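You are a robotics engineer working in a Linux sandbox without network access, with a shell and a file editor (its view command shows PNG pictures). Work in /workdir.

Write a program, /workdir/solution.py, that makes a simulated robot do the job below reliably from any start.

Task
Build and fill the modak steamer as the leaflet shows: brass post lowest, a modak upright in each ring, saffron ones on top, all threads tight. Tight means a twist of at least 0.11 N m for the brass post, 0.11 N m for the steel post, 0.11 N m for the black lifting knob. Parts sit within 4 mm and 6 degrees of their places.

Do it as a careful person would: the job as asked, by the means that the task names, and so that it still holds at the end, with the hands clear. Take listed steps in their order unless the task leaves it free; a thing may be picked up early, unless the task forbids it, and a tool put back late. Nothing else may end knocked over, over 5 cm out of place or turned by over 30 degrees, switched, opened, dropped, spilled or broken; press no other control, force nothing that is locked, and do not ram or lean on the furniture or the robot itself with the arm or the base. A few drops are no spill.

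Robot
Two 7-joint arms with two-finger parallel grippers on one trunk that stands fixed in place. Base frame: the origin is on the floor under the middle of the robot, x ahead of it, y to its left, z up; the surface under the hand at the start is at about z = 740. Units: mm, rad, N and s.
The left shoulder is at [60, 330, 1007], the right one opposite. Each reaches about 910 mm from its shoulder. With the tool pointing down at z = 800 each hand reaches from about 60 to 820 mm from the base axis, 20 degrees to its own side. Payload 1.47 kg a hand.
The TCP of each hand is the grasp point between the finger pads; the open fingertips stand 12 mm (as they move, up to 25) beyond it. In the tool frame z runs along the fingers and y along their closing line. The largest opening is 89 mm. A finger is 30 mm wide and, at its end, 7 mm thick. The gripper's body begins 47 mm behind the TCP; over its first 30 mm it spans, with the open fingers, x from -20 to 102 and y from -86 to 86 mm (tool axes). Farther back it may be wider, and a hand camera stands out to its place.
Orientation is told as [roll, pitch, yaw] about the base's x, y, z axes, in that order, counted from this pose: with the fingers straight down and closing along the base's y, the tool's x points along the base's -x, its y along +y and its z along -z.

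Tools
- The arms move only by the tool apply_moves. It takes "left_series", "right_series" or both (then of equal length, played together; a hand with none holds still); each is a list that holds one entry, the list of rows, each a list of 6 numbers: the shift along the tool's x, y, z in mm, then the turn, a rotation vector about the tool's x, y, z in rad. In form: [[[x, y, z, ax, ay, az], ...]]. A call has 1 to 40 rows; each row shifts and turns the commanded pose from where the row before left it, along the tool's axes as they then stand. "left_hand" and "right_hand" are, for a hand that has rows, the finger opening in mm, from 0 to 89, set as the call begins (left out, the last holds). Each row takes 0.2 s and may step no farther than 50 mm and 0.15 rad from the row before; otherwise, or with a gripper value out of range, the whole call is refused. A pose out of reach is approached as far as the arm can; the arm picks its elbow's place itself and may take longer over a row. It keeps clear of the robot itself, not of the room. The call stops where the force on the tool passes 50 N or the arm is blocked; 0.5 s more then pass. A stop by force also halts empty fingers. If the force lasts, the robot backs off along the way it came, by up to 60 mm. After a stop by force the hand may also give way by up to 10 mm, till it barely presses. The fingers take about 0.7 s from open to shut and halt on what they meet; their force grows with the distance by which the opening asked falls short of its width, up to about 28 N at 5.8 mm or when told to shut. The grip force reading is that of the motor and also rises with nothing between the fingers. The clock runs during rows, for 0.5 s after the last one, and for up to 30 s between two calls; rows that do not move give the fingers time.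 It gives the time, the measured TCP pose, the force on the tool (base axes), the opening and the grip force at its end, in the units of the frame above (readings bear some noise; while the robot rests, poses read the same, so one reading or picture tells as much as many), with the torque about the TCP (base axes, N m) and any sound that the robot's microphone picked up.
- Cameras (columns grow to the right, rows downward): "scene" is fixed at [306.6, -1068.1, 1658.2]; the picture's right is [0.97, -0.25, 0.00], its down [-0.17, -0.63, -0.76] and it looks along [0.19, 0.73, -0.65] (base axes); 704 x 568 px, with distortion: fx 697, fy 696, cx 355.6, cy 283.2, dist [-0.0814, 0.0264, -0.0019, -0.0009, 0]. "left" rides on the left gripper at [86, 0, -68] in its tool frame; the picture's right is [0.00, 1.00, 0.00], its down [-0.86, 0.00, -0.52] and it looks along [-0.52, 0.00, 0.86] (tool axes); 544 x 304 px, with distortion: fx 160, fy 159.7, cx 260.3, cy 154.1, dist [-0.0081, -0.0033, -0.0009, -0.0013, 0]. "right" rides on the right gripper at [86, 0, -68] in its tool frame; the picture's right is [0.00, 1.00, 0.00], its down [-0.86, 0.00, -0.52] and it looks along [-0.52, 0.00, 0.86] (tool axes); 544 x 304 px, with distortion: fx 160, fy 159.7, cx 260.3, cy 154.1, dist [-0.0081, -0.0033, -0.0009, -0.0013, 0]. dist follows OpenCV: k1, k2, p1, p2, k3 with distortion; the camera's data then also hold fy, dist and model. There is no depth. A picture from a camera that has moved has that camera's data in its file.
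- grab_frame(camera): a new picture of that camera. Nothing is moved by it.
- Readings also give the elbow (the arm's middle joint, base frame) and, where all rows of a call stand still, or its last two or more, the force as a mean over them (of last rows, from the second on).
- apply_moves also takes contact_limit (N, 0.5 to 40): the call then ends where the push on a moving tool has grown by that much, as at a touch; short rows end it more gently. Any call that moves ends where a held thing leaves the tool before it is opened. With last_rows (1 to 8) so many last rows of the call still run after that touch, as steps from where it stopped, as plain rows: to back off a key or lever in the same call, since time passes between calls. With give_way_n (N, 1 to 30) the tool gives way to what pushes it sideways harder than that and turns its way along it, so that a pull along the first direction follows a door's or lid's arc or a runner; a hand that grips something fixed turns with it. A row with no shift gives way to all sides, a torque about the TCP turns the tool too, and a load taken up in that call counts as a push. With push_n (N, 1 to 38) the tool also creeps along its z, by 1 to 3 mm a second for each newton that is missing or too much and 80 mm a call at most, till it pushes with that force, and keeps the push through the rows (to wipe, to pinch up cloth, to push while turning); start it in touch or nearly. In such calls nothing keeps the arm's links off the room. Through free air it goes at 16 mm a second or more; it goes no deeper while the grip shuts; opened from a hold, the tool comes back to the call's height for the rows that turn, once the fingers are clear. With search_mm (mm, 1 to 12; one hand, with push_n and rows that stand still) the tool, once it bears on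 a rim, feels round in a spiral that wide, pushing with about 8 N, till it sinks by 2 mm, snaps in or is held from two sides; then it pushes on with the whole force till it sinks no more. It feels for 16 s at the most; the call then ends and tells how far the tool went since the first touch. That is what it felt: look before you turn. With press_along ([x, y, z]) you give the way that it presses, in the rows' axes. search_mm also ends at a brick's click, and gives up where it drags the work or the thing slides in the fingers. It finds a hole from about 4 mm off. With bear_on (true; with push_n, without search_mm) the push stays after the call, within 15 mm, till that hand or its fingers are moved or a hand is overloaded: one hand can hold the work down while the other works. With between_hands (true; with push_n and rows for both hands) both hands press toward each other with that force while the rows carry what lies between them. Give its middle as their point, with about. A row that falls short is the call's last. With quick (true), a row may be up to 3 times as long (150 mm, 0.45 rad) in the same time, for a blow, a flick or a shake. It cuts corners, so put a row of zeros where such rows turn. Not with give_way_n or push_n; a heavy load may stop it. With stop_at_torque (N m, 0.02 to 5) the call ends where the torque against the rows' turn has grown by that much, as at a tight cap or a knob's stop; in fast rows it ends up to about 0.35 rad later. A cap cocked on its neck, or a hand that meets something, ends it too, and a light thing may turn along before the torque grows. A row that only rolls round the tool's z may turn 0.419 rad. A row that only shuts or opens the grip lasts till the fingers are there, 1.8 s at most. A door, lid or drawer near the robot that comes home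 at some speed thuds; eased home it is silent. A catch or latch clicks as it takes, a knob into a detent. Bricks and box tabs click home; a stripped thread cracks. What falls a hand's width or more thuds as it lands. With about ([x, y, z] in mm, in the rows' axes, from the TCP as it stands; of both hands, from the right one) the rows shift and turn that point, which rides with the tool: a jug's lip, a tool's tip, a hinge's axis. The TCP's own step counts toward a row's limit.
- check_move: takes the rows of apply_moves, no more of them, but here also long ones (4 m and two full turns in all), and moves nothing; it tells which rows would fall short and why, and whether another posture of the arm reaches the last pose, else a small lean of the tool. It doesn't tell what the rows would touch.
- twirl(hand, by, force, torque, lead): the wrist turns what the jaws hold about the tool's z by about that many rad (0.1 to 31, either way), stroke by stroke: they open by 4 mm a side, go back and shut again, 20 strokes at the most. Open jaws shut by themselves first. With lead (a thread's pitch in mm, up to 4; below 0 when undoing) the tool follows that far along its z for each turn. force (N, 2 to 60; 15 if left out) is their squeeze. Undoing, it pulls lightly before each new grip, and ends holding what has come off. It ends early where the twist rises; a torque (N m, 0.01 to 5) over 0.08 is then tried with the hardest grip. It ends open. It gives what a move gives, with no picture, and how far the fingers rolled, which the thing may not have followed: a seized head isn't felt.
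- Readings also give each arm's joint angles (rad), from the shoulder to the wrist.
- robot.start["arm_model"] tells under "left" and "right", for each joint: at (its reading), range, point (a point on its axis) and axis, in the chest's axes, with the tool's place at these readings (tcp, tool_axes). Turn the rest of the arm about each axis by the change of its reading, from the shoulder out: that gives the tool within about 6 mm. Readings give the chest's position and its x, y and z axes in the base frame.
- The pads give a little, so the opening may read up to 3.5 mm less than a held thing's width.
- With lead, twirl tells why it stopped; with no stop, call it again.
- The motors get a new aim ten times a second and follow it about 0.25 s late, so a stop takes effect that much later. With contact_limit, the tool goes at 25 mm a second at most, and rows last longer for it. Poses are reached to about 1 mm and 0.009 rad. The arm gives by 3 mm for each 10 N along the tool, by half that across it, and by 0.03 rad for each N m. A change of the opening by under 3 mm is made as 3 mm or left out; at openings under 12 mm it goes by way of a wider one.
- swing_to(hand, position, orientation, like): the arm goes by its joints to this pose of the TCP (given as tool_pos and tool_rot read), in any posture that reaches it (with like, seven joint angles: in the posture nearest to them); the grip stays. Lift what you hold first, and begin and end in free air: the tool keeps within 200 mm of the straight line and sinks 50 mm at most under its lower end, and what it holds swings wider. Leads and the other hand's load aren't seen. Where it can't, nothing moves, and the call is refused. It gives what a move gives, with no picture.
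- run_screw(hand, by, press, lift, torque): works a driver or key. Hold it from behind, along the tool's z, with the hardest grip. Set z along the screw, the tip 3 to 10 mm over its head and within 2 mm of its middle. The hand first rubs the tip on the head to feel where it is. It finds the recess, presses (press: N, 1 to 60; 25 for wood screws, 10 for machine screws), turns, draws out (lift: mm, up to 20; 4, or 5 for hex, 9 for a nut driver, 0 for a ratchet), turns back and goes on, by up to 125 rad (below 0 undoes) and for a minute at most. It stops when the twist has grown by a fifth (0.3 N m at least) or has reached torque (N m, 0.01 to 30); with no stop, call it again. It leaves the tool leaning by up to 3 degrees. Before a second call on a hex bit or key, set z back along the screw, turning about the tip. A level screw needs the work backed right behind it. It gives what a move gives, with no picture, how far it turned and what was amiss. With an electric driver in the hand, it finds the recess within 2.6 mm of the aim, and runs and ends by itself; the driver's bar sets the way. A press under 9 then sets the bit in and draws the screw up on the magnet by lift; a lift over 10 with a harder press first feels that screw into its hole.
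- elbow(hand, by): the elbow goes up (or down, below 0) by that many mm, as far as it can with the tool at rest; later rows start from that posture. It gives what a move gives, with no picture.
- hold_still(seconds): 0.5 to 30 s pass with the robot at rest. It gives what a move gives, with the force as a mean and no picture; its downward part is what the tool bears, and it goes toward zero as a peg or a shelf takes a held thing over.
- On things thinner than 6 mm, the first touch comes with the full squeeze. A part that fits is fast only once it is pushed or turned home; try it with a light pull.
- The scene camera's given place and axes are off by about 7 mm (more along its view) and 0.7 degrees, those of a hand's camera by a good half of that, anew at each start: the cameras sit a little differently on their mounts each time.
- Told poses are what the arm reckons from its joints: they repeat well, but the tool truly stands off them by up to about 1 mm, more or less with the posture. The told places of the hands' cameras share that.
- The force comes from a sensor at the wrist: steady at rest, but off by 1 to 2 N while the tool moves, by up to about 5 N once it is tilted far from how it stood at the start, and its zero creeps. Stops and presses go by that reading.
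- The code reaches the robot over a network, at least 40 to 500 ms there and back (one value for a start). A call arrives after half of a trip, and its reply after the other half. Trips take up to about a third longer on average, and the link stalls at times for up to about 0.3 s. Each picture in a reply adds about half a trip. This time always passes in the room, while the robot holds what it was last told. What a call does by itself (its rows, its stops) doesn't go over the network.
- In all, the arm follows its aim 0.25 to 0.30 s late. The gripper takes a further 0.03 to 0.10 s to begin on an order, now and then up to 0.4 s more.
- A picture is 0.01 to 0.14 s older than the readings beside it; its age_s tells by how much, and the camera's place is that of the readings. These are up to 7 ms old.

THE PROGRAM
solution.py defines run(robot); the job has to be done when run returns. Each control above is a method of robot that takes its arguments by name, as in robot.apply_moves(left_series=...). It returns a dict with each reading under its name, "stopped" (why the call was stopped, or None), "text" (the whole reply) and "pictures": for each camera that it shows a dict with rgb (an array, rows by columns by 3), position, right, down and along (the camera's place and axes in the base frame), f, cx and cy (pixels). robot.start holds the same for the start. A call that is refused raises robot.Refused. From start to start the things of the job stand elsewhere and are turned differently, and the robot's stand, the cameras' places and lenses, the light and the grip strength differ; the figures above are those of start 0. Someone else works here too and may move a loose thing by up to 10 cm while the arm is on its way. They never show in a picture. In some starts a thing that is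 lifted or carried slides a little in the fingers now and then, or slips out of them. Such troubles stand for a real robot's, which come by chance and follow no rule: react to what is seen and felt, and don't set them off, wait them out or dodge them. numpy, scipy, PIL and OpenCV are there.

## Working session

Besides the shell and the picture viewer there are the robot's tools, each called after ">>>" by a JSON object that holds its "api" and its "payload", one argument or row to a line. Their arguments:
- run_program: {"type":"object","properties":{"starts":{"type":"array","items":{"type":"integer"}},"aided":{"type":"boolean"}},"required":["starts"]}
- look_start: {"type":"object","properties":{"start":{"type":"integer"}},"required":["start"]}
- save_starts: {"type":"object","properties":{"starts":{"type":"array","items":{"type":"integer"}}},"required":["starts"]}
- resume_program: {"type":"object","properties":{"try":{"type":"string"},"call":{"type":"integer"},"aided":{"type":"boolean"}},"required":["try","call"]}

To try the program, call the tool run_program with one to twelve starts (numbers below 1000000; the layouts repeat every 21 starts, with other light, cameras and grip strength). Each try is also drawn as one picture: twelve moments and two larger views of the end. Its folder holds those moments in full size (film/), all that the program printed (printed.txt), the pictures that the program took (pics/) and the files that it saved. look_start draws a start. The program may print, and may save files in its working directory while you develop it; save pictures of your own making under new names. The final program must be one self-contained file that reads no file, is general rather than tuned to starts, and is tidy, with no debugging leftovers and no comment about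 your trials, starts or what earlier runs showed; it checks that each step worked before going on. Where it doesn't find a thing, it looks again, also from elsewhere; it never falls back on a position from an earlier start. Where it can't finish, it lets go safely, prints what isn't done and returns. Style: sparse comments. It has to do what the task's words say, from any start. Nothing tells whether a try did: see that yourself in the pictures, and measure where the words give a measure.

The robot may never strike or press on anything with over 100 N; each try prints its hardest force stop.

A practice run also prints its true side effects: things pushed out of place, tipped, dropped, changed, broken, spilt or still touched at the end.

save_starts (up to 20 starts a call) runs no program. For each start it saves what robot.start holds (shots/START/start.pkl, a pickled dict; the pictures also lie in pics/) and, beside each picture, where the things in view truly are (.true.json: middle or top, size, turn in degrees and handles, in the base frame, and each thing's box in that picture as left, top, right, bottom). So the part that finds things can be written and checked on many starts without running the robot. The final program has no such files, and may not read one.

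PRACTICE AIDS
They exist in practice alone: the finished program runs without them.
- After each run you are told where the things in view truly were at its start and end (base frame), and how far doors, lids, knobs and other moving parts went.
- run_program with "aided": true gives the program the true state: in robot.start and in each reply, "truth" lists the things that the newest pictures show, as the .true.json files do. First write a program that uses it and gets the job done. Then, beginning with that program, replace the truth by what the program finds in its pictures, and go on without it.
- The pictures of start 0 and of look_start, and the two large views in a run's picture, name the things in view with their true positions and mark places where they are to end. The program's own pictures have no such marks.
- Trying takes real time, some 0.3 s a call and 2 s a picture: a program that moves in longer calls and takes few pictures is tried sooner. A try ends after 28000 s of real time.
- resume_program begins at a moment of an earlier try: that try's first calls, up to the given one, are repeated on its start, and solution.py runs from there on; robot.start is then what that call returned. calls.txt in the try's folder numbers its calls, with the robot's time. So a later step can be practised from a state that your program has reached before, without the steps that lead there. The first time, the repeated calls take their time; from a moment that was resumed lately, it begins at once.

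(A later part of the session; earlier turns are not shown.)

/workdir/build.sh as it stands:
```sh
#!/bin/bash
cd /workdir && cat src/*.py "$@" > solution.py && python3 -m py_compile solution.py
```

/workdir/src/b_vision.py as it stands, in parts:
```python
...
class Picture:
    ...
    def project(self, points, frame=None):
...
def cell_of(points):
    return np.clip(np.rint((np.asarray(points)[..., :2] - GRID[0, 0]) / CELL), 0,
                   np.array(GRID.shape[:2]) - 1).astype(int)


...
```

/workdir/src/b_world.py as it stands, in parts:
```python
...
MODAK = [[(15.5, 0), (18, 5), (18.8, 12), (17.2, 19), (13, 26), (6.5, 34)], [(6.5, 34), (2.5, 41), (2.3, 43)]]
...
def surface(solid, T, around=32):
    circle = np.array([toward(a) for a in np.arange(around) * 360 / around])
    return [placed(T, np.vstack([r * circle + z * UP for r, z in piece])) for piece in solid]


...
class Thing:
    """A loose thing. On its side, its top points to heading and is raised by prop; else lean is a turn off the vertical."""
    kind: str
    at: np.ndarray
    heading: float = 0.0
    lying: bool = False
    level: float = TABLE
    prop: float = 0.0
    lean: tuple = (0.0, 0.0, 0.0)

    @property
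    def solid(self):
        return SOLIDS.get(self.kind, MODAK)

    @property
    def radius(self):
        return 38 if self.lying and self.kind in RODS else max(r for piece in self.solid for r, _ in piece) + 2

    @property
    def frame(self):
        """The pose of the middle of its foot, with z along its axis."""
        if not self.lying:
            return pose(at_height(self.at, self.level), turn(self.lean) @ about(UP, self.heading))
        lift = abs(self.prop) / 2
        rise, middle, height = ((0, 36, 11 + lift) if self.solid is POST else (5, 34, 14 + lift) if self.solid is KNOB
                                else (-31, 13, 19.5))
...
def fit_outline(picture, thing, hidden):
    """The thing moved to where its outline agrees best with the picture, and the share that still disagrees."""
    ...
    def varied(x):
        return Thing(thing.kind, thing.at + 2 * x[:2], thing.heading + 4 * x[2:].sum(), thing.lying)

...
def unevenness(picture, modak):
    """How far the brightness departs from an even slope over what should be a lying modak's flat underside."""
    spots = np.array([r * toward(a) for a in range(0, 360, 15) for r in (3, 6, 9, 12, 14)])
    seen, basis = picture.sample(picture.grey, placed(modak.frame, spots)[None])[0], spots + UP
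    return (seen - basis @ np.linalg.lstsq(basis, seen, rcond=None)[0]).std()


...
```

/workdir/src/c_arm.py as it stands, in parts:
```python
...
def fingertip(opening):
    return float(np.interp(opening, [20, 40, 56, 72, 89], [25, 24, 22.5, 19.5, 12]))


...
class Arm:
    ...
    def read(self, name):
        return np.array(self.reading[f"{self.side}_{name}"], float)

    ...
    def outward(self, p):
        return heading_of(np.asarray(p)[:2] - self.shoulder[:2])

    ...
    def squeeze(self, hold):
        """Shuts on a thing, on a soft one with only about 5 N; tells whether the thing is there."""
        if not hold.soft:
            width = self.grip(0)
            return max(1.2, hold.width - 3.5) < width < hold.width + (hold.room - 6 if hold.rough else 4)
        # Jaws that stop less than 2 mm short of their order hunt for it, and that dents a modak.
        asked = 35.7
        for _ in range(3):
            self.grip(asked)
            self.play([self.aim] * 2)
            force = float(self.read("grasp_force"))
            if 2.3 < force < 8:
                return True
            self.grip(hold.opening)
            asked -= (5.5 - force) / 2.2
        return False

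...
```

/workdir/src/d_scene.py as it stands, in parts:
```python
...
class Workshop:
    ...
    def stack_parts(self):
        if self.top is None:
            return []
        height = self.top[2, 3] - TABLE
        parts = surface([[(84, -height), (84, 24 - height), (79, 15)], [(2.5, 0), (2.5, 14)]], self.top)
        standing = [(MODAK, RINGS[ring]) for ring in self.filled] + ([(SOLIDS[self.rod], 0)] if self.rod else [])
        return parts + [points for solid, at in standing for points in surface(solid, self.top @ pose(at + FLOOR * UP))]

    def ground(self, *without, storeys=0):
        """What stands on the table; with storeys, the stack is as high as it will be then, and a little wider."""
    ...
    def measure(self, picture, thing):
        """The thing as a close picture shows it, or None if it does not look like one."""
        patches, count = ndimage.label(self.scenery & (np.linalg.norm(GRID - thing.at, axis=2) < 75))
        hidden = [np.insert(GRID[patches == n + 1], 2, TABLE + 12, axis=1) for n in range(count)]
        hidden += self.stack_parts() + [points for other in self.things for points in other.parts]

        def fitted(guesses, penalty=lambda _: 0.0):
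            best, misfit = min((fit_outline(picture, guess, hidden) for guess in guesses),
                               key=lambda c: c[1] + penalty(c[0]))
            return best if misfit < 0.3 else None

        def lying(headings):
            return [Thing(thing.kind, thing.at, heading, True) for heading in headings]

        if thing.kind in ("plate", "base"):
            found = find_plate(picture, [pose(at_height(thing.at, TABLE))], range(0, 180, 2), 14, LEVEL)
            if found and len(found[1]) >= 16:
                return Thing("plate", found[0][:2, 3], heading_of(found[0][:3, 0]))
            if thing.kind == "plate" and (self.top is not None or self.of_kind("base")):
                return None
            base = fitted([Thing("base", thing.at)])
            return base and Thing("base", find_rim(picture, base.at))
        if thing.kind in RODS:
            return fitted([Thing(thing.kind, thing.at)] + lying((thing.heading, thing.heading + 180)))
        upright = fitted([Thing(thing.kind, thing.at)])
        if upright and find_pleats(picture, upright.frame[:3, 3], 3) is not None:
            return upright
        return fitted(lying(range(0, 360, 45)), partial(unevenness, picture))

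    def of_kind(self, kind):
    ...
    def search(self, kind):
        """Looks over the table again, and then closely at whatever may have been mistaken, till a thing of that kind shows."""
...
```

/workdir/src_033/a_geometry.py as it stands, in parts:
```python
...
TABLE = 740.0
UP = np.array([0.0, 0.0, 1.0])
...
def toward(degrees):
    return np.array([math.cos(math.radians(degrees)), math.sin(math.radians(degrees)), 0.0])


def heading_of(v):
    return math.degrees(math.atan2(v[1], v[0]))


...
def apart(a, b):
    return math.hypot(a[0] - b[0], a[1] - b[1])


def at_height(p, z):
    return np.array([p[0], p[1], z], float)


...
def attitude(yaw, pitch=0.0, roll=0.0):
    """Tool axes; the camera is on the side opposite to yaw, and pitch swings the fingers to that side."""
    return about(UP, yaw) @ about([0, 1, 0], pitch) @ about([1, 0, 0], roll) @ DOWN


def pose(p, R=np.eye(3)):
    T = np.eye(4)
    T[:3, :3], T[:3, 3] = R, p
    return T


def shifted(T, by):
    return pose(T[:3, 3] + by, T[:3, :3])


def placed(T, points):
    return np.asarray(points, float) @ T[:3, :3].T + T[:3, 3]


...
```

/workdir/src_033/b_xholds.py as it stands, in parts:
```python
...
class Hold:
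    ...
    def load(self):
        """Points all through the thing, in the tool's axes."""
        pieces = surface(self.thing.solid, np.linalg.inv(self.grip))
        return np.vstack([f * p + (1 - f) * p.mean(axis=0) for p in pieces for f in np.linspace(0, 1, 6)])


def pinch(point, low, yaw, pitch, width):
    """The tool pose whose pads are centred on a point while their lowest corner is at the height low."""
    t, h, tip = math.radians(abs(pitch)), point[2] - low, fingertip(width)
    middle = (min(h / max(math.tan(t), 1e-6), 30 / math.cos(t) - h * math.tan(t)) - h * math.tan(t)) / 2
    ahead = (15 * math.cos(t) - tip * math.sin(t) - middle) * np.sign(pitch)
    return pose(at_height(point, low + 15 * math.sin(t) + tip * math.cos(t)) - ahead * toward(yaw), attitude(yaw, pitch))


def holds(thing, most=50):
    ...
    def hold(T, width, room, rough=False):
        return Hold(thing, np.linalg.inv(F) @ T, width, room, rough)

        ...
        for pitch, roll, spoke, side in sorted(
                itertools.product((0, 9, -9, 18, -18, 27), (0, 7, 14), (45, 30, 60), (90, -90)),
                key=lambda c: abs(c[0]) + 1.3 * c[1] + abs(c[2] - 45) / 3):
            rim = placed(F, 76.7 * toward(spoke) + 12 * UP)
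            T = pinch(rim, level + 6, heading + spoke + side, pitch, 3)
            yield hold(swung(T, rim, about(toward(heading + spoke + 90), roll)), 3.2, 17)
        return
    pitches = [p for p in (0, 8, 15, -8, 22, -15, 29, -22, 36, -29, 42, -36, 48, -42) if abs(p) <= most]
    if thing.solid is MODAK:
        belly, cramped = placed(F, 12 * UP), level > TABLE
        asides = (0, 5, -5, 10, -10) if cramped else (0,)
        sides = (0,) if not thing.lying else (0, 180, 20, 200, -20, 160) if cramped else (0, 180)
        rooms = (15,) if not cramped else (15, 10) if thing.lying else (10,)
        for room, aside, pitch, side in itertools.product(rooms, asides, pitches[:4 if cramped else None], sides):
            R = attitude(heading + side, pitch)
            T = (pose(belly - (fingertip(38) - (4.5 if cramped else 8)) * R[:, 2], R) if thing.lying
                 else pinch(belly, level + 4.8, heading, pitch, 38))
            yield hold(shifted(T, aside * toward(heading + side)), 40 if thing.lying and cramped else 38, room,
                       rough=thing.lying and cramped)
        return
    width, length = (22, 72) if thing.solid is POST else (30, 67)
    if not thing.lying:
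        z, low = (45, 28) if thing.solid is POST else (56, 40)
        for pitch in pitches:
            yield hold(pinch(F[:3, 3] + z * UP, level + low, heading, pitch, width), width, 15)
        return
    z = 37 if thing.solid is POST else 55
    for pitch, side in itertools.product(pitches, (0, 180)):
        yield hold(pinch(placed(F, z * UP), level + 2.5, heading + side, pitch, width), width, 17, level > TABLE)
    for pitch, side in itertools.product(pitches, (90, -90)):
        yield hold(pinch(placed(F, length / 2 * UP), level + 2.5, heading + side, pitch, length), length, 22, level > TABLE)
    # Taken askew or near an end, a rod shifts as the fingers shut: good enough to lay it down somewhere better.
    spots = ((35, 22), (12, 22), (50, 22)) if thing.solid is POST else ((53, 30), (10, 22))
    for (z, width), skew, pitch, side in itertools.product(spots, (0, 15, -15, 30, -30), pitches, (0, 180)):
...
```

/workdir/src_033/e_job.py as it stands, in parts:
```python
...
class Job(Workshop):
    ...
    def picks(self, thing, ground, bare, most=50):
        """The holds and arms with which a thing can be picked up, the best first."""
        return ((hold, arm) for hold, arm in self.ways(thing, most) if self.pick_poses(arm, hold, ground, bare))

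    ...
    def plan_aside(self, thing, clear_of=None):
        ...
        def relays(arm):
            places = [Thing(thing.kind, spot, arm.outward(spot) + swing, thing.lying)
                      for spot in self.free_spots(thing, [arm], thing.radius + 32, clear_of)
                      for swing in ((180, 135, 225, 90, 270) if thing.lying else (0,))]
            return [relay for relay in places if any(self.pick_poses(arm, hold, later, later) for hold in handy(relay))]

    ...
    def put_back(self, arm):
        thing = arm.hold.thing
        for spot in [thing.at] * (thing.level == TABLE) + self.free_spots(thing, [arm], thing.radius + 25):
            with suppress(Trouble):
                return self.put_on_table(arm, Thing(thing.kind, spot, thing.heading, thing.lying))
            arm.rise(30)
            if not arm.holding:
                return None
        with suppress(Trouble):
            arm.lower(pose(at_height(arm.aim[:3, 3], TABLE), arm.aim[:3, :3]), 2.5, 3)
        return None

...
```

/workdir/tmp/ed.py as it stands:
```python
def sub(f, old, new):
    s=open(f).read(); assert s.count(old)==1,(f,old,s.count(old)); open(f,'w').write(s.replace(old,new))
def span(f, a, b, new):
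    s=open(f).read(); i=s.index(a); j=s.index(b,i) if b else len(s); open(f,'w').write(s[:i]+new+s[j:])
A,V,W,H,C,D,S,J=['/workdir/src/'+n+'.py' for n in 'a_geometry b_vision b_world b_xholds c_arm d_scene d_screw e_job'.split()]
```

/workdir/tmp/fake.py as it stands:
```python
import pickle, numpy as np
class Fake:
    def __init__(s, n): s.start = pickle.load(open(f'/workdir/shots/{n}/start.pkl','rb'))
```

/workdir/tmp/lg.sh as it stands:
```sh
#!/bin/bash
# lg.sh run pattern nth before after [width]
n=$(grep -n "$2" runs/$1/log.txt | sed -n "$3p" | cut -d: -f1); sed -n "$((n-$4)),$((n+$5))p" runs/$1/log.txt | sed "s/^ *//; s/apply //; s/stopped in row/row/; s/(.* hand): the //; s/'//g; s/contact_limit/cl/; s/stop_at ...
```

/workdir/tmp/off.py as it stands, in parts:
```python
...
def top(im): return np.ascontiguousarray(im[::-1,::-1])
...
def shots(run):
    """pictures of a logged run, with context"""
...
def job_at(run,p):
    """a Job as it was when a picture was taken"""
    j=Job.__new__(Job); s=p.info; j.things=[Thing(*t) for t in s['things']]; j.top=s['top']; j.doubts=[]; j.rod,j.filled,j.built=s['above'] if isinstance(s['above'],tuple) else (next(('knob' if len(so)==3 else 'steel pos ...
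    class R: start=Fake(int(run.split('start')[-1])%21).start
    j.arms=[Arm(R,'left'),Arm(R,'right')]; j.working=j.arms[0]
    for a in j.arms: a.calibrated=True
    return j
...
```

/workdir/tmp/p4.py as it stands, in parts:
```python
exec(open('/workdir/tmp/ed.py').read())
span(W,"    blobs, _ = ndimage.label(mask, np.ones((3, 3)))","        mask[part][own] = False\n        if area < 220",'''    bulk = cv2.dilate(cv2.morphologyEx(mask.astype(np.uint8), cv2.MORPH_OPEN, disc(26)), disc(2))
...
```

View /workdir/tmp/o.png

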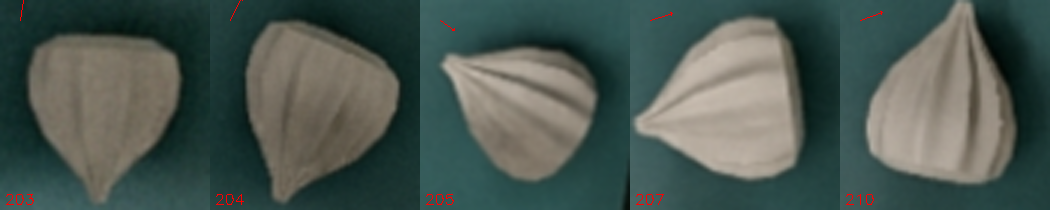

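```bash
cd /workdir; python3 - <<'E'
exec(open('tmp/ed.py').read())
sub(W,'return Thing(thing.kind, thing.at + 2 * x[:2], thing.heading + 4 * x[2:].sum(), thing.lying)','return replace(thing, at=thing.at + 2 * x[:2], heading=thing.heading + 4 * x[2:].sum())')
E
cat > tmp/ly.py <<'E'
exec(open('/workdir/tmp/off.py').read())
import re
items=[]
for run in sorted(glob.glob('/workdir/runs/02[7-9]_*')+glob.glob('/workdir/runs/03[0-3]_*')):
    try: L=open(run+'/log.txt').read().split('\n')
    except Exception: continue
    pic=None; seen=[]
    for i,l in enumerate(L):
        k=re.search(r'#\d+ pic (\d+)',l)
        if k: pic=int(k.group(1))
        m=re.search(r'< inspect (\w+ modak)@([-0-9.]+),([-0-9.]+) h(\S+) lying',l)
        if m and 'fit' in L[i-1]: seen.append((pic,m.group(1),np.array([float(m.group(2)),float(m.group(3))]),float(m.group(4))))
    if 'start32' in run: seen=seen[:8]
    else: seen=seen[:3]
    if not seen: continue
    try: ps=shots(run)
    except Exception: continue
    for pic,kind,at,h in seen:
        p=ps[pic-1]
        try: j=job_at(run,p)
        except Exception: continue
        hidden=j.stack_parts()+[pts for o in j.things if apart(o.at,at)>20 for pts in o.parts]
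        out=[]
        for prop in (0,18,30):
            c=[fit_outline(p,Thing(kind,at,hh,True,prop=prop),hidden) for hh in range(0,360,45)]
            c=[(t.heading%360,mis,unevenness(p,t),t) for t,mis in c]; out.append(c)
        items.append((run[-11:],pic,h%360,out,p.name,p.project(at_height(at,757)),p.project(at_height(at,757)+[25,0,0])))
pickle.dump([(a,b,c,[[x[:3] for x in o] for o in d],e,f,g) for a,b,c,d,e,f,g in items],open('/workdir/tmp/ly.pkl','wb'))
for run,pic,h,out,*_ in items:
    print(run,pic,'h%.0f'%h,' | '.join('%3.0f %.3f u%.2f'%min(c,key=lambda x:x[1]+(x[2] if k==0 else 0))[:3] for k,c in enumerate(out)))
E
OMP_NUM_THREADS=1 timeout 560 python3 tmp/ly.py
```

```text
/030_start3 128 h37  37 0.040 u0.02 |  39 0.092 u0.07 |  38 0.104 u0.10
/030_start3 183 h128 128 0.044 u0.03 | 128 0.088 u0.09 | 128 0.103 u0.16
/030_start3 202 h245 245 0.057 u0.04 | 243 0.102 u0.08 | 243 0.114 u0.15
/030_start9 100 h21  21 0.086 u0.02 |  19 0.134 u0.09 |  18 0.139 u0.12
031_start10 186 h134 134 0.049 u0.03 | 135 0.102 u0.20 | 135 0.091 u0.20
031_start10 210 h134 134 0.043 u0.02 | 132 0.092 u0.13 | 132 0.093 u0.16
031_start10 213 h131 132 0.042 u0.02 | 131 0.091 u0.17 | 131 0.092 u0.20
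031_start11 116 h121 121 0.034 u0.02 | 121 0.078 u0.09 | 122 0.095 u0.14
031_start14 97 h235 235 0.055 u0.02 | 234 0.099 u0.09 | 234 0.111 u0.11
032_start19 40 h341 341 0.133 u0.02 | 343 0.172 u0.07 | 210 0.173 u0.21
032_start20 46 h253 252 0.045 u0.02 | 253 0.091 u0.06 | 253 0.115 u0.17
032_start20 200 h271 271 0.046 u0.02 | 270 0.092 u0.11 | 271 0.093 u0.12
032_start20 230 h184  47 0.350 u0.14 | 280 0.331 u0.31 | 286 0.316 u0.15
033_start32 178 h17  16 0.126 u0.02 |  12 0.147 u0.04 |  13 0.133 u0.08
033_start32 182 h23  24 0.069 u0.02 |  25 0.123 u0.08 |  28 0.123 u0.12
033_start32 200 h6   5 0.089 u0.05 |   6 0.092 u0.04 |   7 0.081 u0.04
033_start32 203 h308 309 0.087 u0.06 | 187 0.079 u0.04 | 186 0.076 u0.08
033_start32 204 h309 310 0.095 u0.08 | 187 0.105 u0.07 | 187 0.074 u0.06
033_start32 207 h50  51 0.098 u0.06 | 176 0.104 u0.09 | 177 0.078 u0.09
033_start32 210 h297 298 0.111 u0.07 |  63 0.110 u0.05 |  62 0.099 u0.05
033_start32 213 h303 302 0.112 u0.07 |  68 0.110 u0.05 |  67 0.102 u0.05
033_start33 149 h356 357 0.145 u0.02 | 356 0.184 u0.09 | 358 0.174 u0.11
033_start33 152 h242 242 0.131 u0.04 | 242 0.162 u0.10 | 243 0.164 u0.14
033_start33 155 h244 243 0.129 u0.04 | 245 0.160 u0.10 | 243 0.160 u0.13
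033_start38 145 h96  97 0.085 u0.03 |  98 0.135 u0.12 | 222 0.140 u0.25
033_start38 150 h97  96 0.085 u0.03 |  98 0.137 u0.16 | 221 0.141 u0.21
033_start38 151 h96  94 0.085 u0.03 |  97 0.137 u0.13 | 222 0.140 u0.22
033_start41 80 h320 313 0.104 u0.20 | 263 0.107 u0.35 | 264 0.118 u0.34
```

```bash
cd /workdir; cat > tmp/ly2.py <<'E'
exec(open('/workdir/tmp/off.py').read())
run='/workdir/runs/033_start32'; ps=shots(run); ims=[]
for pic,at,h in ((203,(582,-54),187),(204,(582,-54),187),(207,(582,-54),176),(210,(582,-54),62),(200,(607,-68),6)):
    p=ps[pic-1]; at=np.array(at,float); j=job_at(run,p); hidden=j.stack_parts()+[pts for o in j.things if apart(o.at,at)>20 for pts in o.parts]
    s=''
    for prop in (18,25,31,38,44):
        c=[fit_outline(p,Thing('white modak',at,h+d,True,prop=prop),hidden) for d in (0,120,240)]
        s+=' | %d: '%prop+' '.join('%.3f'%m for t,m in c)
        if prop==31: t=c[0][0]
    print(pic,s)
    u,v=p.project(at_height(at,757)).round(); o=np.array([u-35,v-35])
    im=cv2.resize(p.rgb[int(v)-35:int(v)+35,int(u)-35:int(u)+35,::-1],None,fx=3,fy=3,interpolation=cv2.INTER_CUBIC)
    for pts in t.parts: cv2.polylines(im,[cv2.convexHull(((p.project(pts)-o+0.5)*3-0.5).round().astype(np.int32))],True,(0,0,255),1)
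    ims.append(im)
cv2.imwrite('/workdir/tmp/o.png',np.hstack(ims))
E
python3 tmp/ly2.py
```

```text
203  | 18: 0.079 0.115 0.128 | 25: 0.102 0.139 0.136 | 31: 0.073 0.117 0.119 | 38: 0.068 0.106 0.112 | 44: 0.078 0.109 0.117
204  | 18: 0.105 0.123 0.136 | 25: 0.102 0.150 0.166 | 31: 0.071 0.131 0.142 | 38: 0.066 0.115 0.128 | 44: 0.075 0.115 0.128
207  | 18: 0.104 0.135 0.135 | 25: 0.107 0.161 0.165 | 31: 0.075 0.134 0.143 | 38: 0.066 0.120 0.125 | 44: 0.072 0.118 0.121
210  | 18: 0.111 0.147 0.150 | 25: 0.132 0.157 0.171 | 31: 0.095 0.135 0.148 | 38: 0.083 0.120 0.133 | 44: 0.082 0.116 0.130
200  | 18: 0.093 0.137 0.125 | 25: 0.106 0.142 0.152 | 31: 0.078 0.120 0.132 | 38: 0.073 0.110 0.118 | 44: 0.079 0.108 0.115
```

View /workdir/tmp/o.png

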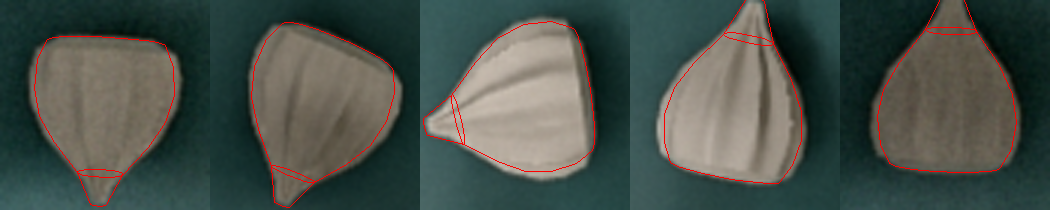

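```bash
cd /workdir; python3 - <<'E'
exec(open('tmp/ed.py').read())
sub(D,'''        def lying(headings):
            return [Thing(thing.kind, thing.at, heading, True) for heading in headings]
''','''        def lying(headings, prop=0):
            return [Thing(thing.kind, thing.at, heading, True, prop=prop) for heading in headings]
''')
sub(D,'''        return fitted(lying(range(0, 360, 45)), partial(unevenness, picture))
''','''        # A fallen modak rests either on its tip or on its belly.
        return fitted(lying(range(0, 360, 45)) + lying(range(0, 360, 45), 38),
                      lambda modak: 0.035 if modak.prop else unevenness(picture, modak))
''')
E
sed -i 's/for prop in (0,18,30):/for prop in (0,38):/; s/^    print(run,pic,.*/    a,b=[min(c,key=lambda x:x[1]+(x[2] if k==0 else 0)) for k,c in enumerate(out)]; print(run[-7:],pic,"%.0f %.0f %+.3f"%(a[0],b[0],b[1]+0.035-a[1]-a[2]),end=" | ")/' tmp/ly.py; OMP_NUM_THREADS=1 timeout 560 python3 tmp/ly.py
```

```text
_start3 128 37 163 +0.064 | _start3 183 128 124 +0.046 | _start3 202 245 241 +0.037 | _start9 100 21 145 +0.052 | start10 186 134 137 +0.044 | start10 210 134 132 +0.057 | start10 213 132 130 +0.057 | start11 116 121 123 +0.062 | start14 97 235 232 +0.052 | start19 40 341 211 +0.038 | start20 46 252 252 +0.064 | start20 200 271 270 +0.047 | start20 230 47 308 -0.160 | start32 178 16 10 -0.004 | start32 182 24 28 +0.057 | start32 200 5 6 -0.027 | start32 203 309 186 -0.048 | start32 204 310 187 -0.071 | start32 207 51 176 -0.060 | start32 210 298 62 -0.068 | start32 213 302 68 -0.060 | start33 149 357 358 +0.014 | start33 152 242 242 +0.003 | start33 155 243 243 -0.002 | start38 145 97 220 +0.040 | start38 150 96 220 +0.040 | start38 151 94 221 +0.039 | start41 80 313 136 -0.146 | 
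```

```bash
cd /workdir; sed -i 's/0.035 if modak.prop/0.05 if modak.prop/' src/d_scene.py; tmp/lg.sh 033_start41 " pic 80$" 1 3 32 110 | awk '/^fit/{printf "%s|",$0; next}{print}' | sed 's/fit [a-z]* modak//g' | cut -c1-260 | head -24; python3 tmp/pv.py 033_start41 80 81
```

```text
> inspect right white modak@645.2,129.3 h0
#418 r 4 {h: 89.0} [625.2, -50.1, 949.1] F [0.0, 0.2, -0.3] w 88.4 0.1 t888 
#419 r 12 [577.0, 137.8, 814.4] F [0.2, 0.1, -0.2] w 88.4 0.1 t892 
#420 pic 80
@646.5,129.8 h0 0.040|@646.6,129.2 h5 lying 0.085|@646.7,129.8 h31 lying 0.079|@645.9,129.6 h142 lying 0.073|@646.0,129.7 h137 lying 0.074|@646.0,129.6 h138 lying 0.073|@646.2,129.4 h267 lying 0.071|@646.2,129.4 h267 lying 0.071|@646.3,128.9 h320 lying 0.104|<
> plan white modak@646.3,128.9 h320 lying .
> plan_aside white modak@646.3,128.9 h320 lying
< plan_aside plan(left tilt 0 w38 -> white modak@646.0,132.0 h116 lying)
< plan plan(left tilt 0 w38 -> white modak@646.0,132.0 h116 lying)
> park .
#421 r 25 [373.4, -576.1, 1069.6] F [0.2, 0.0, 0.0] w 88.4 0.0 t899 
#422 swing r 0 {hand: right} [375.3, -576.2, 1069.7] F [0.3, 0.1, -0.3] w 88.4 0.1 t901 
> inspect left white modak@646.3,128.9 h320 lying
#423 l 14 [580.9, 151.5, 816.7] F [0.3, -0.3, -0.1] w 88.8 0.0 t904 
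#424 pic 81
@645.3,130.4 h0 0.022|< inspect white modak@645.3,130.4 h0
> plan white modak@645.3,130.4 h0 .
< plan plan(left tilt 8 w38 -> None)
> pick left hold(white modak@645.3,130.4 h0 w38)
#425 l 4 {h: 53.0} [580.9, 151.8, 816.9] F [0.5, -0.4, -0.1] w 52.8 0.0 t906 
#426 l 4 [642.0, 131.8, 819.1] F [0.6, 0.1, 0.4] w 52.8 0.1 t908 
#427 pic 82
#428 l 10 {cl: 3} [643.1, 131.7, 770.5] F [0.6, 0.0, 0.3] w 52.8 0.1 t911 
#429 l 4 {h: 37.1} [643.1, 131.7, 770.7] F [0.5, 0.1, 0.5] w 37.2 0.4 t912 
```

View /workdir/tmp/o.png

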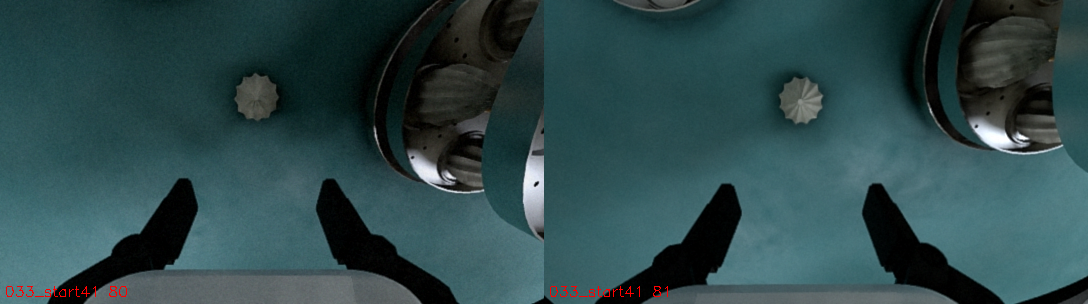

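```bash
cd /workdir; python3 - <<'E'
import re,glob,pickle
I=pickle.load(open('tmp/ly.pkl','rb'))
for run,pic,h,out,*_ in I:
    L=open('runs/'+run.lstrip('/')+'/log.txt').read().split('\n'); i=next(i for i,l in enumerate(L) if l.endswith(' pic %d'%pic))
    up=float(next(l for l in L[i:] if 'fit ' in l).split()[-1]); best=min([x[1]+x[2] for x in out[0]]+[x[1]+0.05 for x in out[1]])
    print('%s/%d %.3f %+.3f'%(run[-2:],pic,up,up-best),end=' | ')
E
```

```text
t3/128 0.175 +0.111 | t3/183 0.195 +0.117 | t3/202 0.208 +0.112 | t9/100 0.250 +0.143 | 10/186 0.203 +0.124 | 10/210 0.193 +0.131 | 10/213 0.191 +0.131 | 11/116 0.172 +0.114 | 14/97 0.207 +0.129 | 19/40 0.314 +0.165 | 20/46 0.200 +0.130 | 20/200 0.191 +0.121 | 20/230 0.213 -0.134 | 32/178 0.247 +0.099 | 32/182 0.232 +0.140 | 32/200 0.232 +0.109 | 32/203 0.227 +0.109 | 32/204 0.234 +0.118 | 32/207 0.244 +0.128 | 32/210 0.256 +0.125 | 32/213 0.251 +0.117 | 33/149 0.295 +0.127 | 33/152 0.299 +0.129 | 33/155 0.293 +0.121 | 38/145 0.256 +0.140 | 38/150 0.253 +0.137 | 38/151 0.247 +0.133 | 41/80 0.040 -0.131 | 
```

```bash
cd /workdir; python3 - <<'E'
exec(open('tmp/ed.py').read())
sub(D,'''        # A fallen modak rests either on its tip or on its belly.
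        return fitted(lying(range(0, 360, 45)) + lying(range(0, 360, 45), 38),
                      lambda modak: 0.05 if modak.prop else unevenness(picture, modak))
''','''        # Shadow may hide the pleats. A fallen modak rests either on its tip or on its belly.
        on_tip, on_belly = lying(range(0, 360, 45)), lying(range(0, 360, 45), 38)
        return fitted([Thing(thing.kind, thing.at)] + on_tip + on_belly,
                      lambda modak: unevenness(picture, modak) if modak.lying and not modak.prop else 0.05)
''')
E
cat > tmp/c38.py <<'E'
exec(open('/workdir/tmp/off.py').read())
run='/workdir/runs/033_start38'; ps=shots(run); p=ps[150]; j=job_at(run,p); j.bumps=[]
print([(t.kind,t.at.round(),t.lying) for t in j.things], j.top[:3,3], j.rod, j.filled)
m=min(j.things,key=lambda t:apart(t.at,(766,-51))); m.heading=96; m.lying=True; print(m)
g=j.ground(); (i0,j0),(i1,j1)=cell_of(m.at-200),cell_of(m.at+200)
h=cv2.applyColorMap(np.clip(g.heights[i0:i1,j0:j1]*1.3,0,255).astype(np.uint8),cv2.COLORMAP_JET)
cv2.imwrite('/workdir/tmp/o.png',np.hstack([cv2.resize(top(h),(304,304),interpolation=cv2.INTER_NEAREST),p.rgb[...,::-1]]))
E
python3 tmp/c38.py
```

```text
[('saffron modak', array([ 594., -314.]), False), ('saffron modak', array([ 785., -267.]), False), ('saffron modak', array([549., -55.]), False), ('saffron modak', array([ 693., -441.]), False), ('knob', array([ 664., -269.]), True), ('plate', array([816., 298.]), False), ('white modak', array([768., -57.]), True)] [682.97  32.44 833.6 ] steel post [3, 0, 2]
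Thing(kind='white modak', at=array([768.33, -57.17]), heading=96, lying=True, level=740.0, prop=0.0, lean=(0.0, 0.0, 0.0))
```

View /workdir/tmp/o.png

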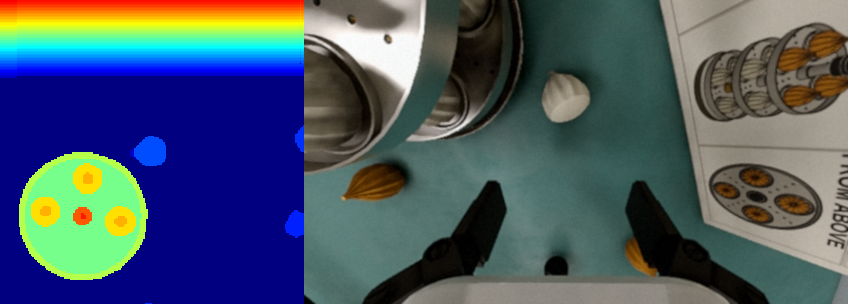

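```bash
cd /workdir; cat > tmp/mc.py <<'E'
exec(open('/workdir/tmp/off.py').read())
if len(sys.argv)>1: exec(open('/workdir/src_033/b_xholds.py').read())
rng=np.random.default_rng(1); res=Counter(); t0=time.time(); bad=[]
for run in ('033_start38','033_start39','033_start41','033_start33'):
    run='/workdir/runs/'+run; ps=shots(run)
    for n in (4,10,15):
        p=next((p for p in ps if isinstance(p.info['above'],tuple) and len(p.info['above'][2])==n),None)
        if p is None: continue
        j=job_at(run,p); j.bumps=[]; j.things=[]; g0=j.ground()
        for k in range(14):
            at=j.top[:2,3]+rng.uniform(104,150)*toward(rng.uniform(0,360))[:2]
            if g0.maps[10][tuple(cell_of(at))]>0: continue
            m=Thing('white modak',at,rng.uniform(0,360),True); j.things=[m]
            first=next(j.picks(m,j.ground(),j.ground(m)),None)
            res[n,'none' if first is None else 'rough' if first[0].rough else 'plain']+=1
            if first is None: bad.append((n,int(apart(at,j.top[:2,3])),int(heading_of(at-j.top[:2,3])),int(at[0])))
print(sorted(res.items()),'%.0fs'%(time.time()-t0)); print(bad)
E
OMP_NUM_THREADS=1 python3 tmp/mc.py old | head -1; python3 - <<'E'
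exec(open('tmp/ed.py').read())
span(H,'''    if thing.solid is MODAK:
        belly''','''    width, length = (22, 72)''','''    if thing.solid is MODAK:
        belly, cramped = placed(F, 12 * UP), level > TABLE
        pitches, asides = (pitches[:4], (0, 5, -5, 10, -10)) if cramped else (pitches, (0,))
        if not thing.lying:
            for aside, pitch in itertools.product(asides, pitches):
                yield hold(shifted(pinch(belly, level + 4.8, heading, pitch, 38), aside * toward(heading)), 38, 10 if cramped else 15)
            return
        skin = np.array([point for piece in thing.parts for point in piece if point[2] > level + 9]) - belly
        for skew, roll, room, aside, pitch, side in itertools.product(
                (0, 20, -20, 40, -40, 65, -65, 90), (0,) if cramped else (0, 14, -14), (17, 12) if cramped else (15,),
                asides, pitches, (0, 180)):
            R = attitude(heading + side + skew, pitch, roll)
            across = skin @ R[:, 1]
            middle = belly + (across.min() + across.max()) / 2 * R[:, 1] + aside * toward(heading + side + skew)
            yield hold(pose(middle - (fingertip(38) - (4.5 if cramped else 8)) * R[:, 2], R), np.ptp(across) + 0.4, room,
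                       rough=cramped or skew != 0 or roll != 0)
        return
''')
sub(C,'asked = 35.7','asked = hold.width - 2.3')
E
OMP_NUM_THREADS=1 timeout 500 python3 tmp/mc.py
```

```text
[((4, 'none'), 19), ((4, 'plain'), 37), ((10, 'none'), 25), ((10, 'plain'), 31), ((15, 'none'), 25), ((15, 'plain'), 17)] 11s
[((4, 'plain'), 37), ((4, 'rough'), 19), ((10, 'none'), 4), ((10, 'plain'), 31), ((10, 'rough'), 21), ((15, 'none'), 10), ((15, 'plain'), 17), ((15, 'rough'), 15)] 28s
[(10, 112, 29, 780), (10, 116, 2, 798), (15, 113, -4, 722), (15, 126, -10, 734), (15, 145, 6, 754), (10, 121, 7, 748), (10, 105, 23, 724), (15, 133, -19, 755), (15, 138, 23, 756), (15, 107, 18, 730), (15, 110, -5, 738), (15, 120, 21, 741), (15, 106, 24, 725), (15, 111, -30, 706)]
```

```bash
cd /workdir; cp src/b_xholds.py tmp/h_bak.py; sed -i 's/(0,) if cramped else (0, 14, -14)/(0,) if cramped else (0, 14, -14, 26, -26)/' src/b_xholds.py; OMP_NUM_THREADS=1 timeout 280 python3 tmp/mc.py; sed -i 's/if cramped else (pitches, (0,))/if cramped else (pitches, (0, 9, -9))/' src/b_xholds.py;  OMP_NUM_THREADS=1 timeout 280 python3 tmp/mc.py; cp tmp/h_bak.py src/b_xholds.py
```

```text
[((4, 'plain'), 37), ((4, 'rough'), 19), ((10, 'none'), 4), ((10, 'plain'), 31), ((10, 'rough'), 21), ((15, 'none'), 10), ((15, 'plain'), 17), ((15, 'rough'), 15)] 38s
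[(10, 112, 29, 780), (10, 116, 2, 798), (15, 113, -4, 722), (15, 126, -10, 734), (15, 145, 6, 754), (10, 121, 7, 748), (10, 105, 23, 724), (15, 133, -19, 755), (15, 138, 23, 756), (15, 107, 18, 730), (15, 110, -5, 738), (15, 120, 21, 741), (15, 106, 24, 725), (15, 111, -30, 706)]
[((4, 'plain'), 44), ((4, 'rough'), 12), ((10, 'none'), 4), ((10, 'plain'), 33), ((10, 'rough'), 19), ((15, 'none'), 8), ((15, 'plain'), 19), ((15, 'rough'), 15)] 76s
[(10, 112, 29, 780), (10, 116, 2, 798), (15, 113, -4, 722), (15, 126, -10, 734), (15, 145, 6, 754), (10, 121, 7, 748), (10, 105, 23, 724), (15, 107, 18, 730), (15, 110, -5, 738), (15, 120, 21, 741), (15, 106, 24, 725), (15, 111, -30, 706)]
```

```bash
cd /workdir; python3 - <<'E'
exec(open('tmp/ed.py').read())
sub(W,'''    @property
    def parts(self):
        return surface(self.solid, self.frame)
''','''    @property
    def parts(self):
        return surface(self.solid, self.frame)

    def put_down(self, at, heading):
        """The same thing elsewhere on the table, standing or lying as it does."""
        return Thing(self.kind, at, heading, self.lying, prop=self.prop * (self.solid is MODAK))
''')
sub(J,'places = [Thing(thing.kind, spot, arm.outward(spot) + swing, thing.lying)','places = [thing.put_down(spot, arm.outward(spot) + swing)')
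sub(J,'Thing(thing.kind, spot, thing.heading, thing.lying))','thing.put_down(spot, thing.heading))')
E
./build.sh dev/log.py; cat tmp/mock.py | head -60; (OMP_NUM_THREADS=1 timeout 550 python3 tmp/mock.py 5 0 3 6 9 12 > tmp/m1.txt 2>&1 &) ; OMP_NUM_THREADS=1 timeout 550 python3 tmp/mock.py 5 15 16 17 18 20 | tail -12 | cut -c1-200; sleep 20; tail -12 tmp/m1.txt | cut -c1-200
```

```text
import sys; sys.path.insert(0,'/workdir/tmp')
exec(open("/workdir/tmp/off.py").read())
import copy
class Mock:
    class Refused(Exception): pass
    def __init__(s,n):
        s.start=Fake(n).start; s.state={k:v for k,v in s.start.items() if k not in('pictures','arm_model')}; s.state['stopped']=None
        s.kin={h:Arm(s,h) for h in('left','right')}; s.calls=0; s.pics=0; s.rows=0
    def put(s,h,T,q):
        s.state[h+'_tool_pos']=T[:3,3].copy(); s.state[h+'_tool_rot']=Rotation.from_matrix(T[:3,:3]@DOWN.T).as_euler('xyz'); s.state[h+'_joint angles']=q
    def apply_moves(s,**k):
        h='left' if 'left_series' in k else 'right'; a=s.kin[h]; a.reading=s.state; T=a.tool; q=a.joints; s.calls+=1
        rows=k[h+'_series'][0]; assert 1<=len(rows)<=40
        for r in rows:
            assert np.linalg.norm(r[:3])<=50 and np.linalg.norm(r[3:])<=0.15,r
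            T=T@pose(r[:3],turn(r[3:])); st=a.follow(q,T,30); s.rows+=1
            if st is None: print('   !! out of reach',h,T[:3,3])
            else:
                q=st[0]
                if np.linalg.norm(st[1][5]-a.shoulder)>648: print('   !! stretch',h,T[:3,3])
        s.put(h,T,q); s.state['stopped']='torque' if 'stop_at_torque' in k else None
        if h+'_hand' in k: s.state[h+'_grip_width']=k[h+'_hand']; s.state[h+'_torque']=[0,0,-.2 if k[h+'_hand']<1 else 0]
        return dict(s.state)
    def swing_to(s,hand,position,orientation,like):
        s.put(hand,pose(position,Rotation.from_euler('xyz',orientation).as_matrix()@DOWN),np.array(like)); return dict(s.state)
def layout(n,seed):
    rng=np.random.default_rng(seed); allt={}
    for f in glob.glob(f'/workdir/shots/{n}/pics/*.true.json'):
        t=json.load(open(f)); t=t if isinstance(t,list) else t.get('things',t)
        for x in t: allt[(x['name'],tuple(x['centre']))]=x
    th=[Thing(nm.replace('steamer ',''),np.array(c[:2]),float(x['yaw'])) for (nm,c),x in allt.items()]
    need=[(k,c-sum(t.kind==k for t in th)) for k,c in(('white modak',8),('saffron modak',4),('plate',3))]
    for k in [k for k,c in need for _ in range(c)]+list(RODS):
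        while True:
            t=Thing(k,np.array([rng.uniform(400,840),rng.uniform(-450,150) if k!='plate' else rng.uniform(100,600)]),rng.uniform(-180,180),k in RODS)
            if all(apart(t.at,o.at)>t.radius+o.radius+12 for o in th) and min(apart(t.at,(60,y)) for y in(330,-330))<835: th.append(t); break
    return th
def trial(n,seed,verbose=False):
    r=Mock(n); j=Job(r); j.things=layout(n,seed); log=[]
    j.scenery=(GRID[...,0]<270)|(GRID[...,1]<-600)|(GRID[...,1]>800)|(GRID[...,0]>1040)|((GRID[...,0]>890)&(np.abs(GRID[...,1]+100)<210))
    for a in j.arms: a.calibrated=True
    def pic(a): r.pics+=1; return True
    Arm.picture=pic; Job.note=lambda s,p:None; Job.measure=lambda s,p,t:t; Job.plate_in_hand=lambda *a:np.eye(4); Job.resurvey=lambda s:None
    if 1: Job.ring_offset=lambda s,*a:np.zeros(2); Screwing.tighten=lambda s:True
    if hasattr(Job,'check_height'): Job.check_height=lambda s,*a:None
    globals()['still_there']=lambda *a:True; globals()['find_plate']=lambda p,g,*a,**k:(g[0],HOLES,None)
    def sq(a,h):
        a.grip(h.width if h.soft else 0); return True
    Arm.squeeze=sq; Arm.holding=property(lambda a:a.hold is not None)
    pk=Job.pick; ma=Job.move_aside
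    def aside(t,c=None): log.append('[room' if c else '[ahead'); ma(j,t,c); log.append(']')
    j.move_aside=aside
    def pick(arm,hold):
        pk(j,arm,hold); log.append('%s%s%d'%(arm.side[0].upper(),(hold.thing.kind[:2] if hold.thing.solid is not MODAK else '')+('_' if hold.thing.lying else '')+('e' if hold.width>60 else '')+('r' if hold.rough else ''),round(math.degrees(math.acos(min(1,-arm.tool[2,2]))))))
    j.pick=pick; t0=time.time()
    def lfp(at,arm=None):
        F=j.working.last; j.things.append(Thing('plate',F[:2,3],heading_of(F[:3,0]),level=F[2,3]+3))
    j.look_for_plate=lfp; lg=j.let_go
    def let_go(arm,hover): arm.last=arm.aim@np.linalg.inv(arm.hold.grip); lg(arm,hover)
    j.let_go=let_go; fails=0
15 20 Lpl0|Rbr_0 Rbr_42 Lbr0|L0|L8|L0|L0|[ahead Lst_8 ] Lpl0|Lst_42 Lst0|L0|L8|L15|R8|Lpl0|Rkn_36 Lkn0|L0|L8|L15|L0 | calls 360 pics 82 rows 3080 23s
16 21 Lpl0|Rbr_0 Rbr_42 Rbr0|R0|R0|R0|R0|Lpl0|Rst_42 Rst0|L0|L8|R0|R22|Lpl0|Rkn_36 Rkn0|L0|L0|L0|R0 | calls 346 pics 79 rows 2897 20s
17 22 Lpl0|Rbr_0 Rbr_48 Lbr0|L8|L0|R0|R0|Lpl0|Rst_0 Rst_42 Lst0|L8|R0|L15|R22|Lpl0|Rkn_36 Lkn8|R22|L15|R0 L0|R8 | calls 379 pics 85 rows 3169 30s
18 23 Lpl0|Rbr_42 Rbr0|R0|R0|R0|R0|[ahead Lkn_22 ] Lpl0|Rst_42 Rst0|R15|R0|R15|R29|Lpl0|Lkn_36 Lkn0|L0|R8|R0|R0 | calls 343 pics 79 rows 2880 17s
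20 25 Lpl0|Rbr_42 Rbr0|R0|R0|R0|R0|[ahead L15 ] Lpl0|Rst_15 Rst_42 Rst0|R8|R0|R0|R0|Lpl0|Rkn_36 Rkn0|R0|R0|R0|R0 | calls 358 pics 83 rows 3005 22s
0 5 Lpl0|Rbr_e36 Rbr_48 Rbr0|R8|R0|R0|R0|Lpl0|Lst_15 Lst_42 Lst0|R0|R0|R8|R8|Lpl0|Rkn_15 Rkn_36 Rkn0|R0|R0|R0|R0 | calls 369 pics 85 rows 3095 28s
3 8 Lpl0|Rbr_0 Rbr_42 Rbr0|R8|R0|R0|R0|Lpl0|Rst_42 Rst0|R8|R0|R8|R8|Lpl9|Rkn_36 Lkn0|L0|L8|R8|R0 | calls 344 pics 79 rows 2824 21s
6 11 Lpl0|Lbr_42 Lbr0|L0|L0|R0|R0|[ahead Rst_8 ] [ahead Lkn_8 ] Lpl0|Rst_42 Rst0|R0|R0|R8|R22|Lpl0|Lkn_36 Lkn0|L8|R0|R0|R0 | calls 358 pics 83 rows 3023 21s
9 14 Lpl0|Rbr_0 Rbr_42 Lbr0|L0|L0|L0|L0|Lpl0|Rst_0 Rst_42 Lst0|L22|L0|L8|R22|Lpl0|Rkn_36 Lkn0|L8|L0|L0|L22 | calls 359 pics 82 rows 3059 25s
12 17 Lpl0|Lbr_42 Lbr0|L0|L0|L0|L0|Lpl0|Lst_22 Lst_42 Lst0|R8|R0|R0|R8|Lpl0|Rkn_36 Rkn0|R8|R0|R0|R0 | calls 345 pics 80 rows 2856 22s
```

```bash
cd /workdir; ls; cat build.sh; wc -l src/*.py solution.py; ls tries 2>/dev/null | tail -5
```

```text
__pycache__
build.sh
dev
pics
runs
shots
solution.py
src
src_024
src_027
src_031
src_033
start0
tmp
#!/bin/bash
cd /workdir && cat src/*.py "$@" > solution.py && python3 -m py_compile solution.py
   111 src/a_geometry.py
   119 src/b_vision.py
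   343 src/b_world.py
   101 src/b_xholds.py
   317 src/c_arm.py
   338 src/d_scene.py
    78 src/d_screw.py
   431 src/e_job.py
  1920 solution.py
  3758 total
```

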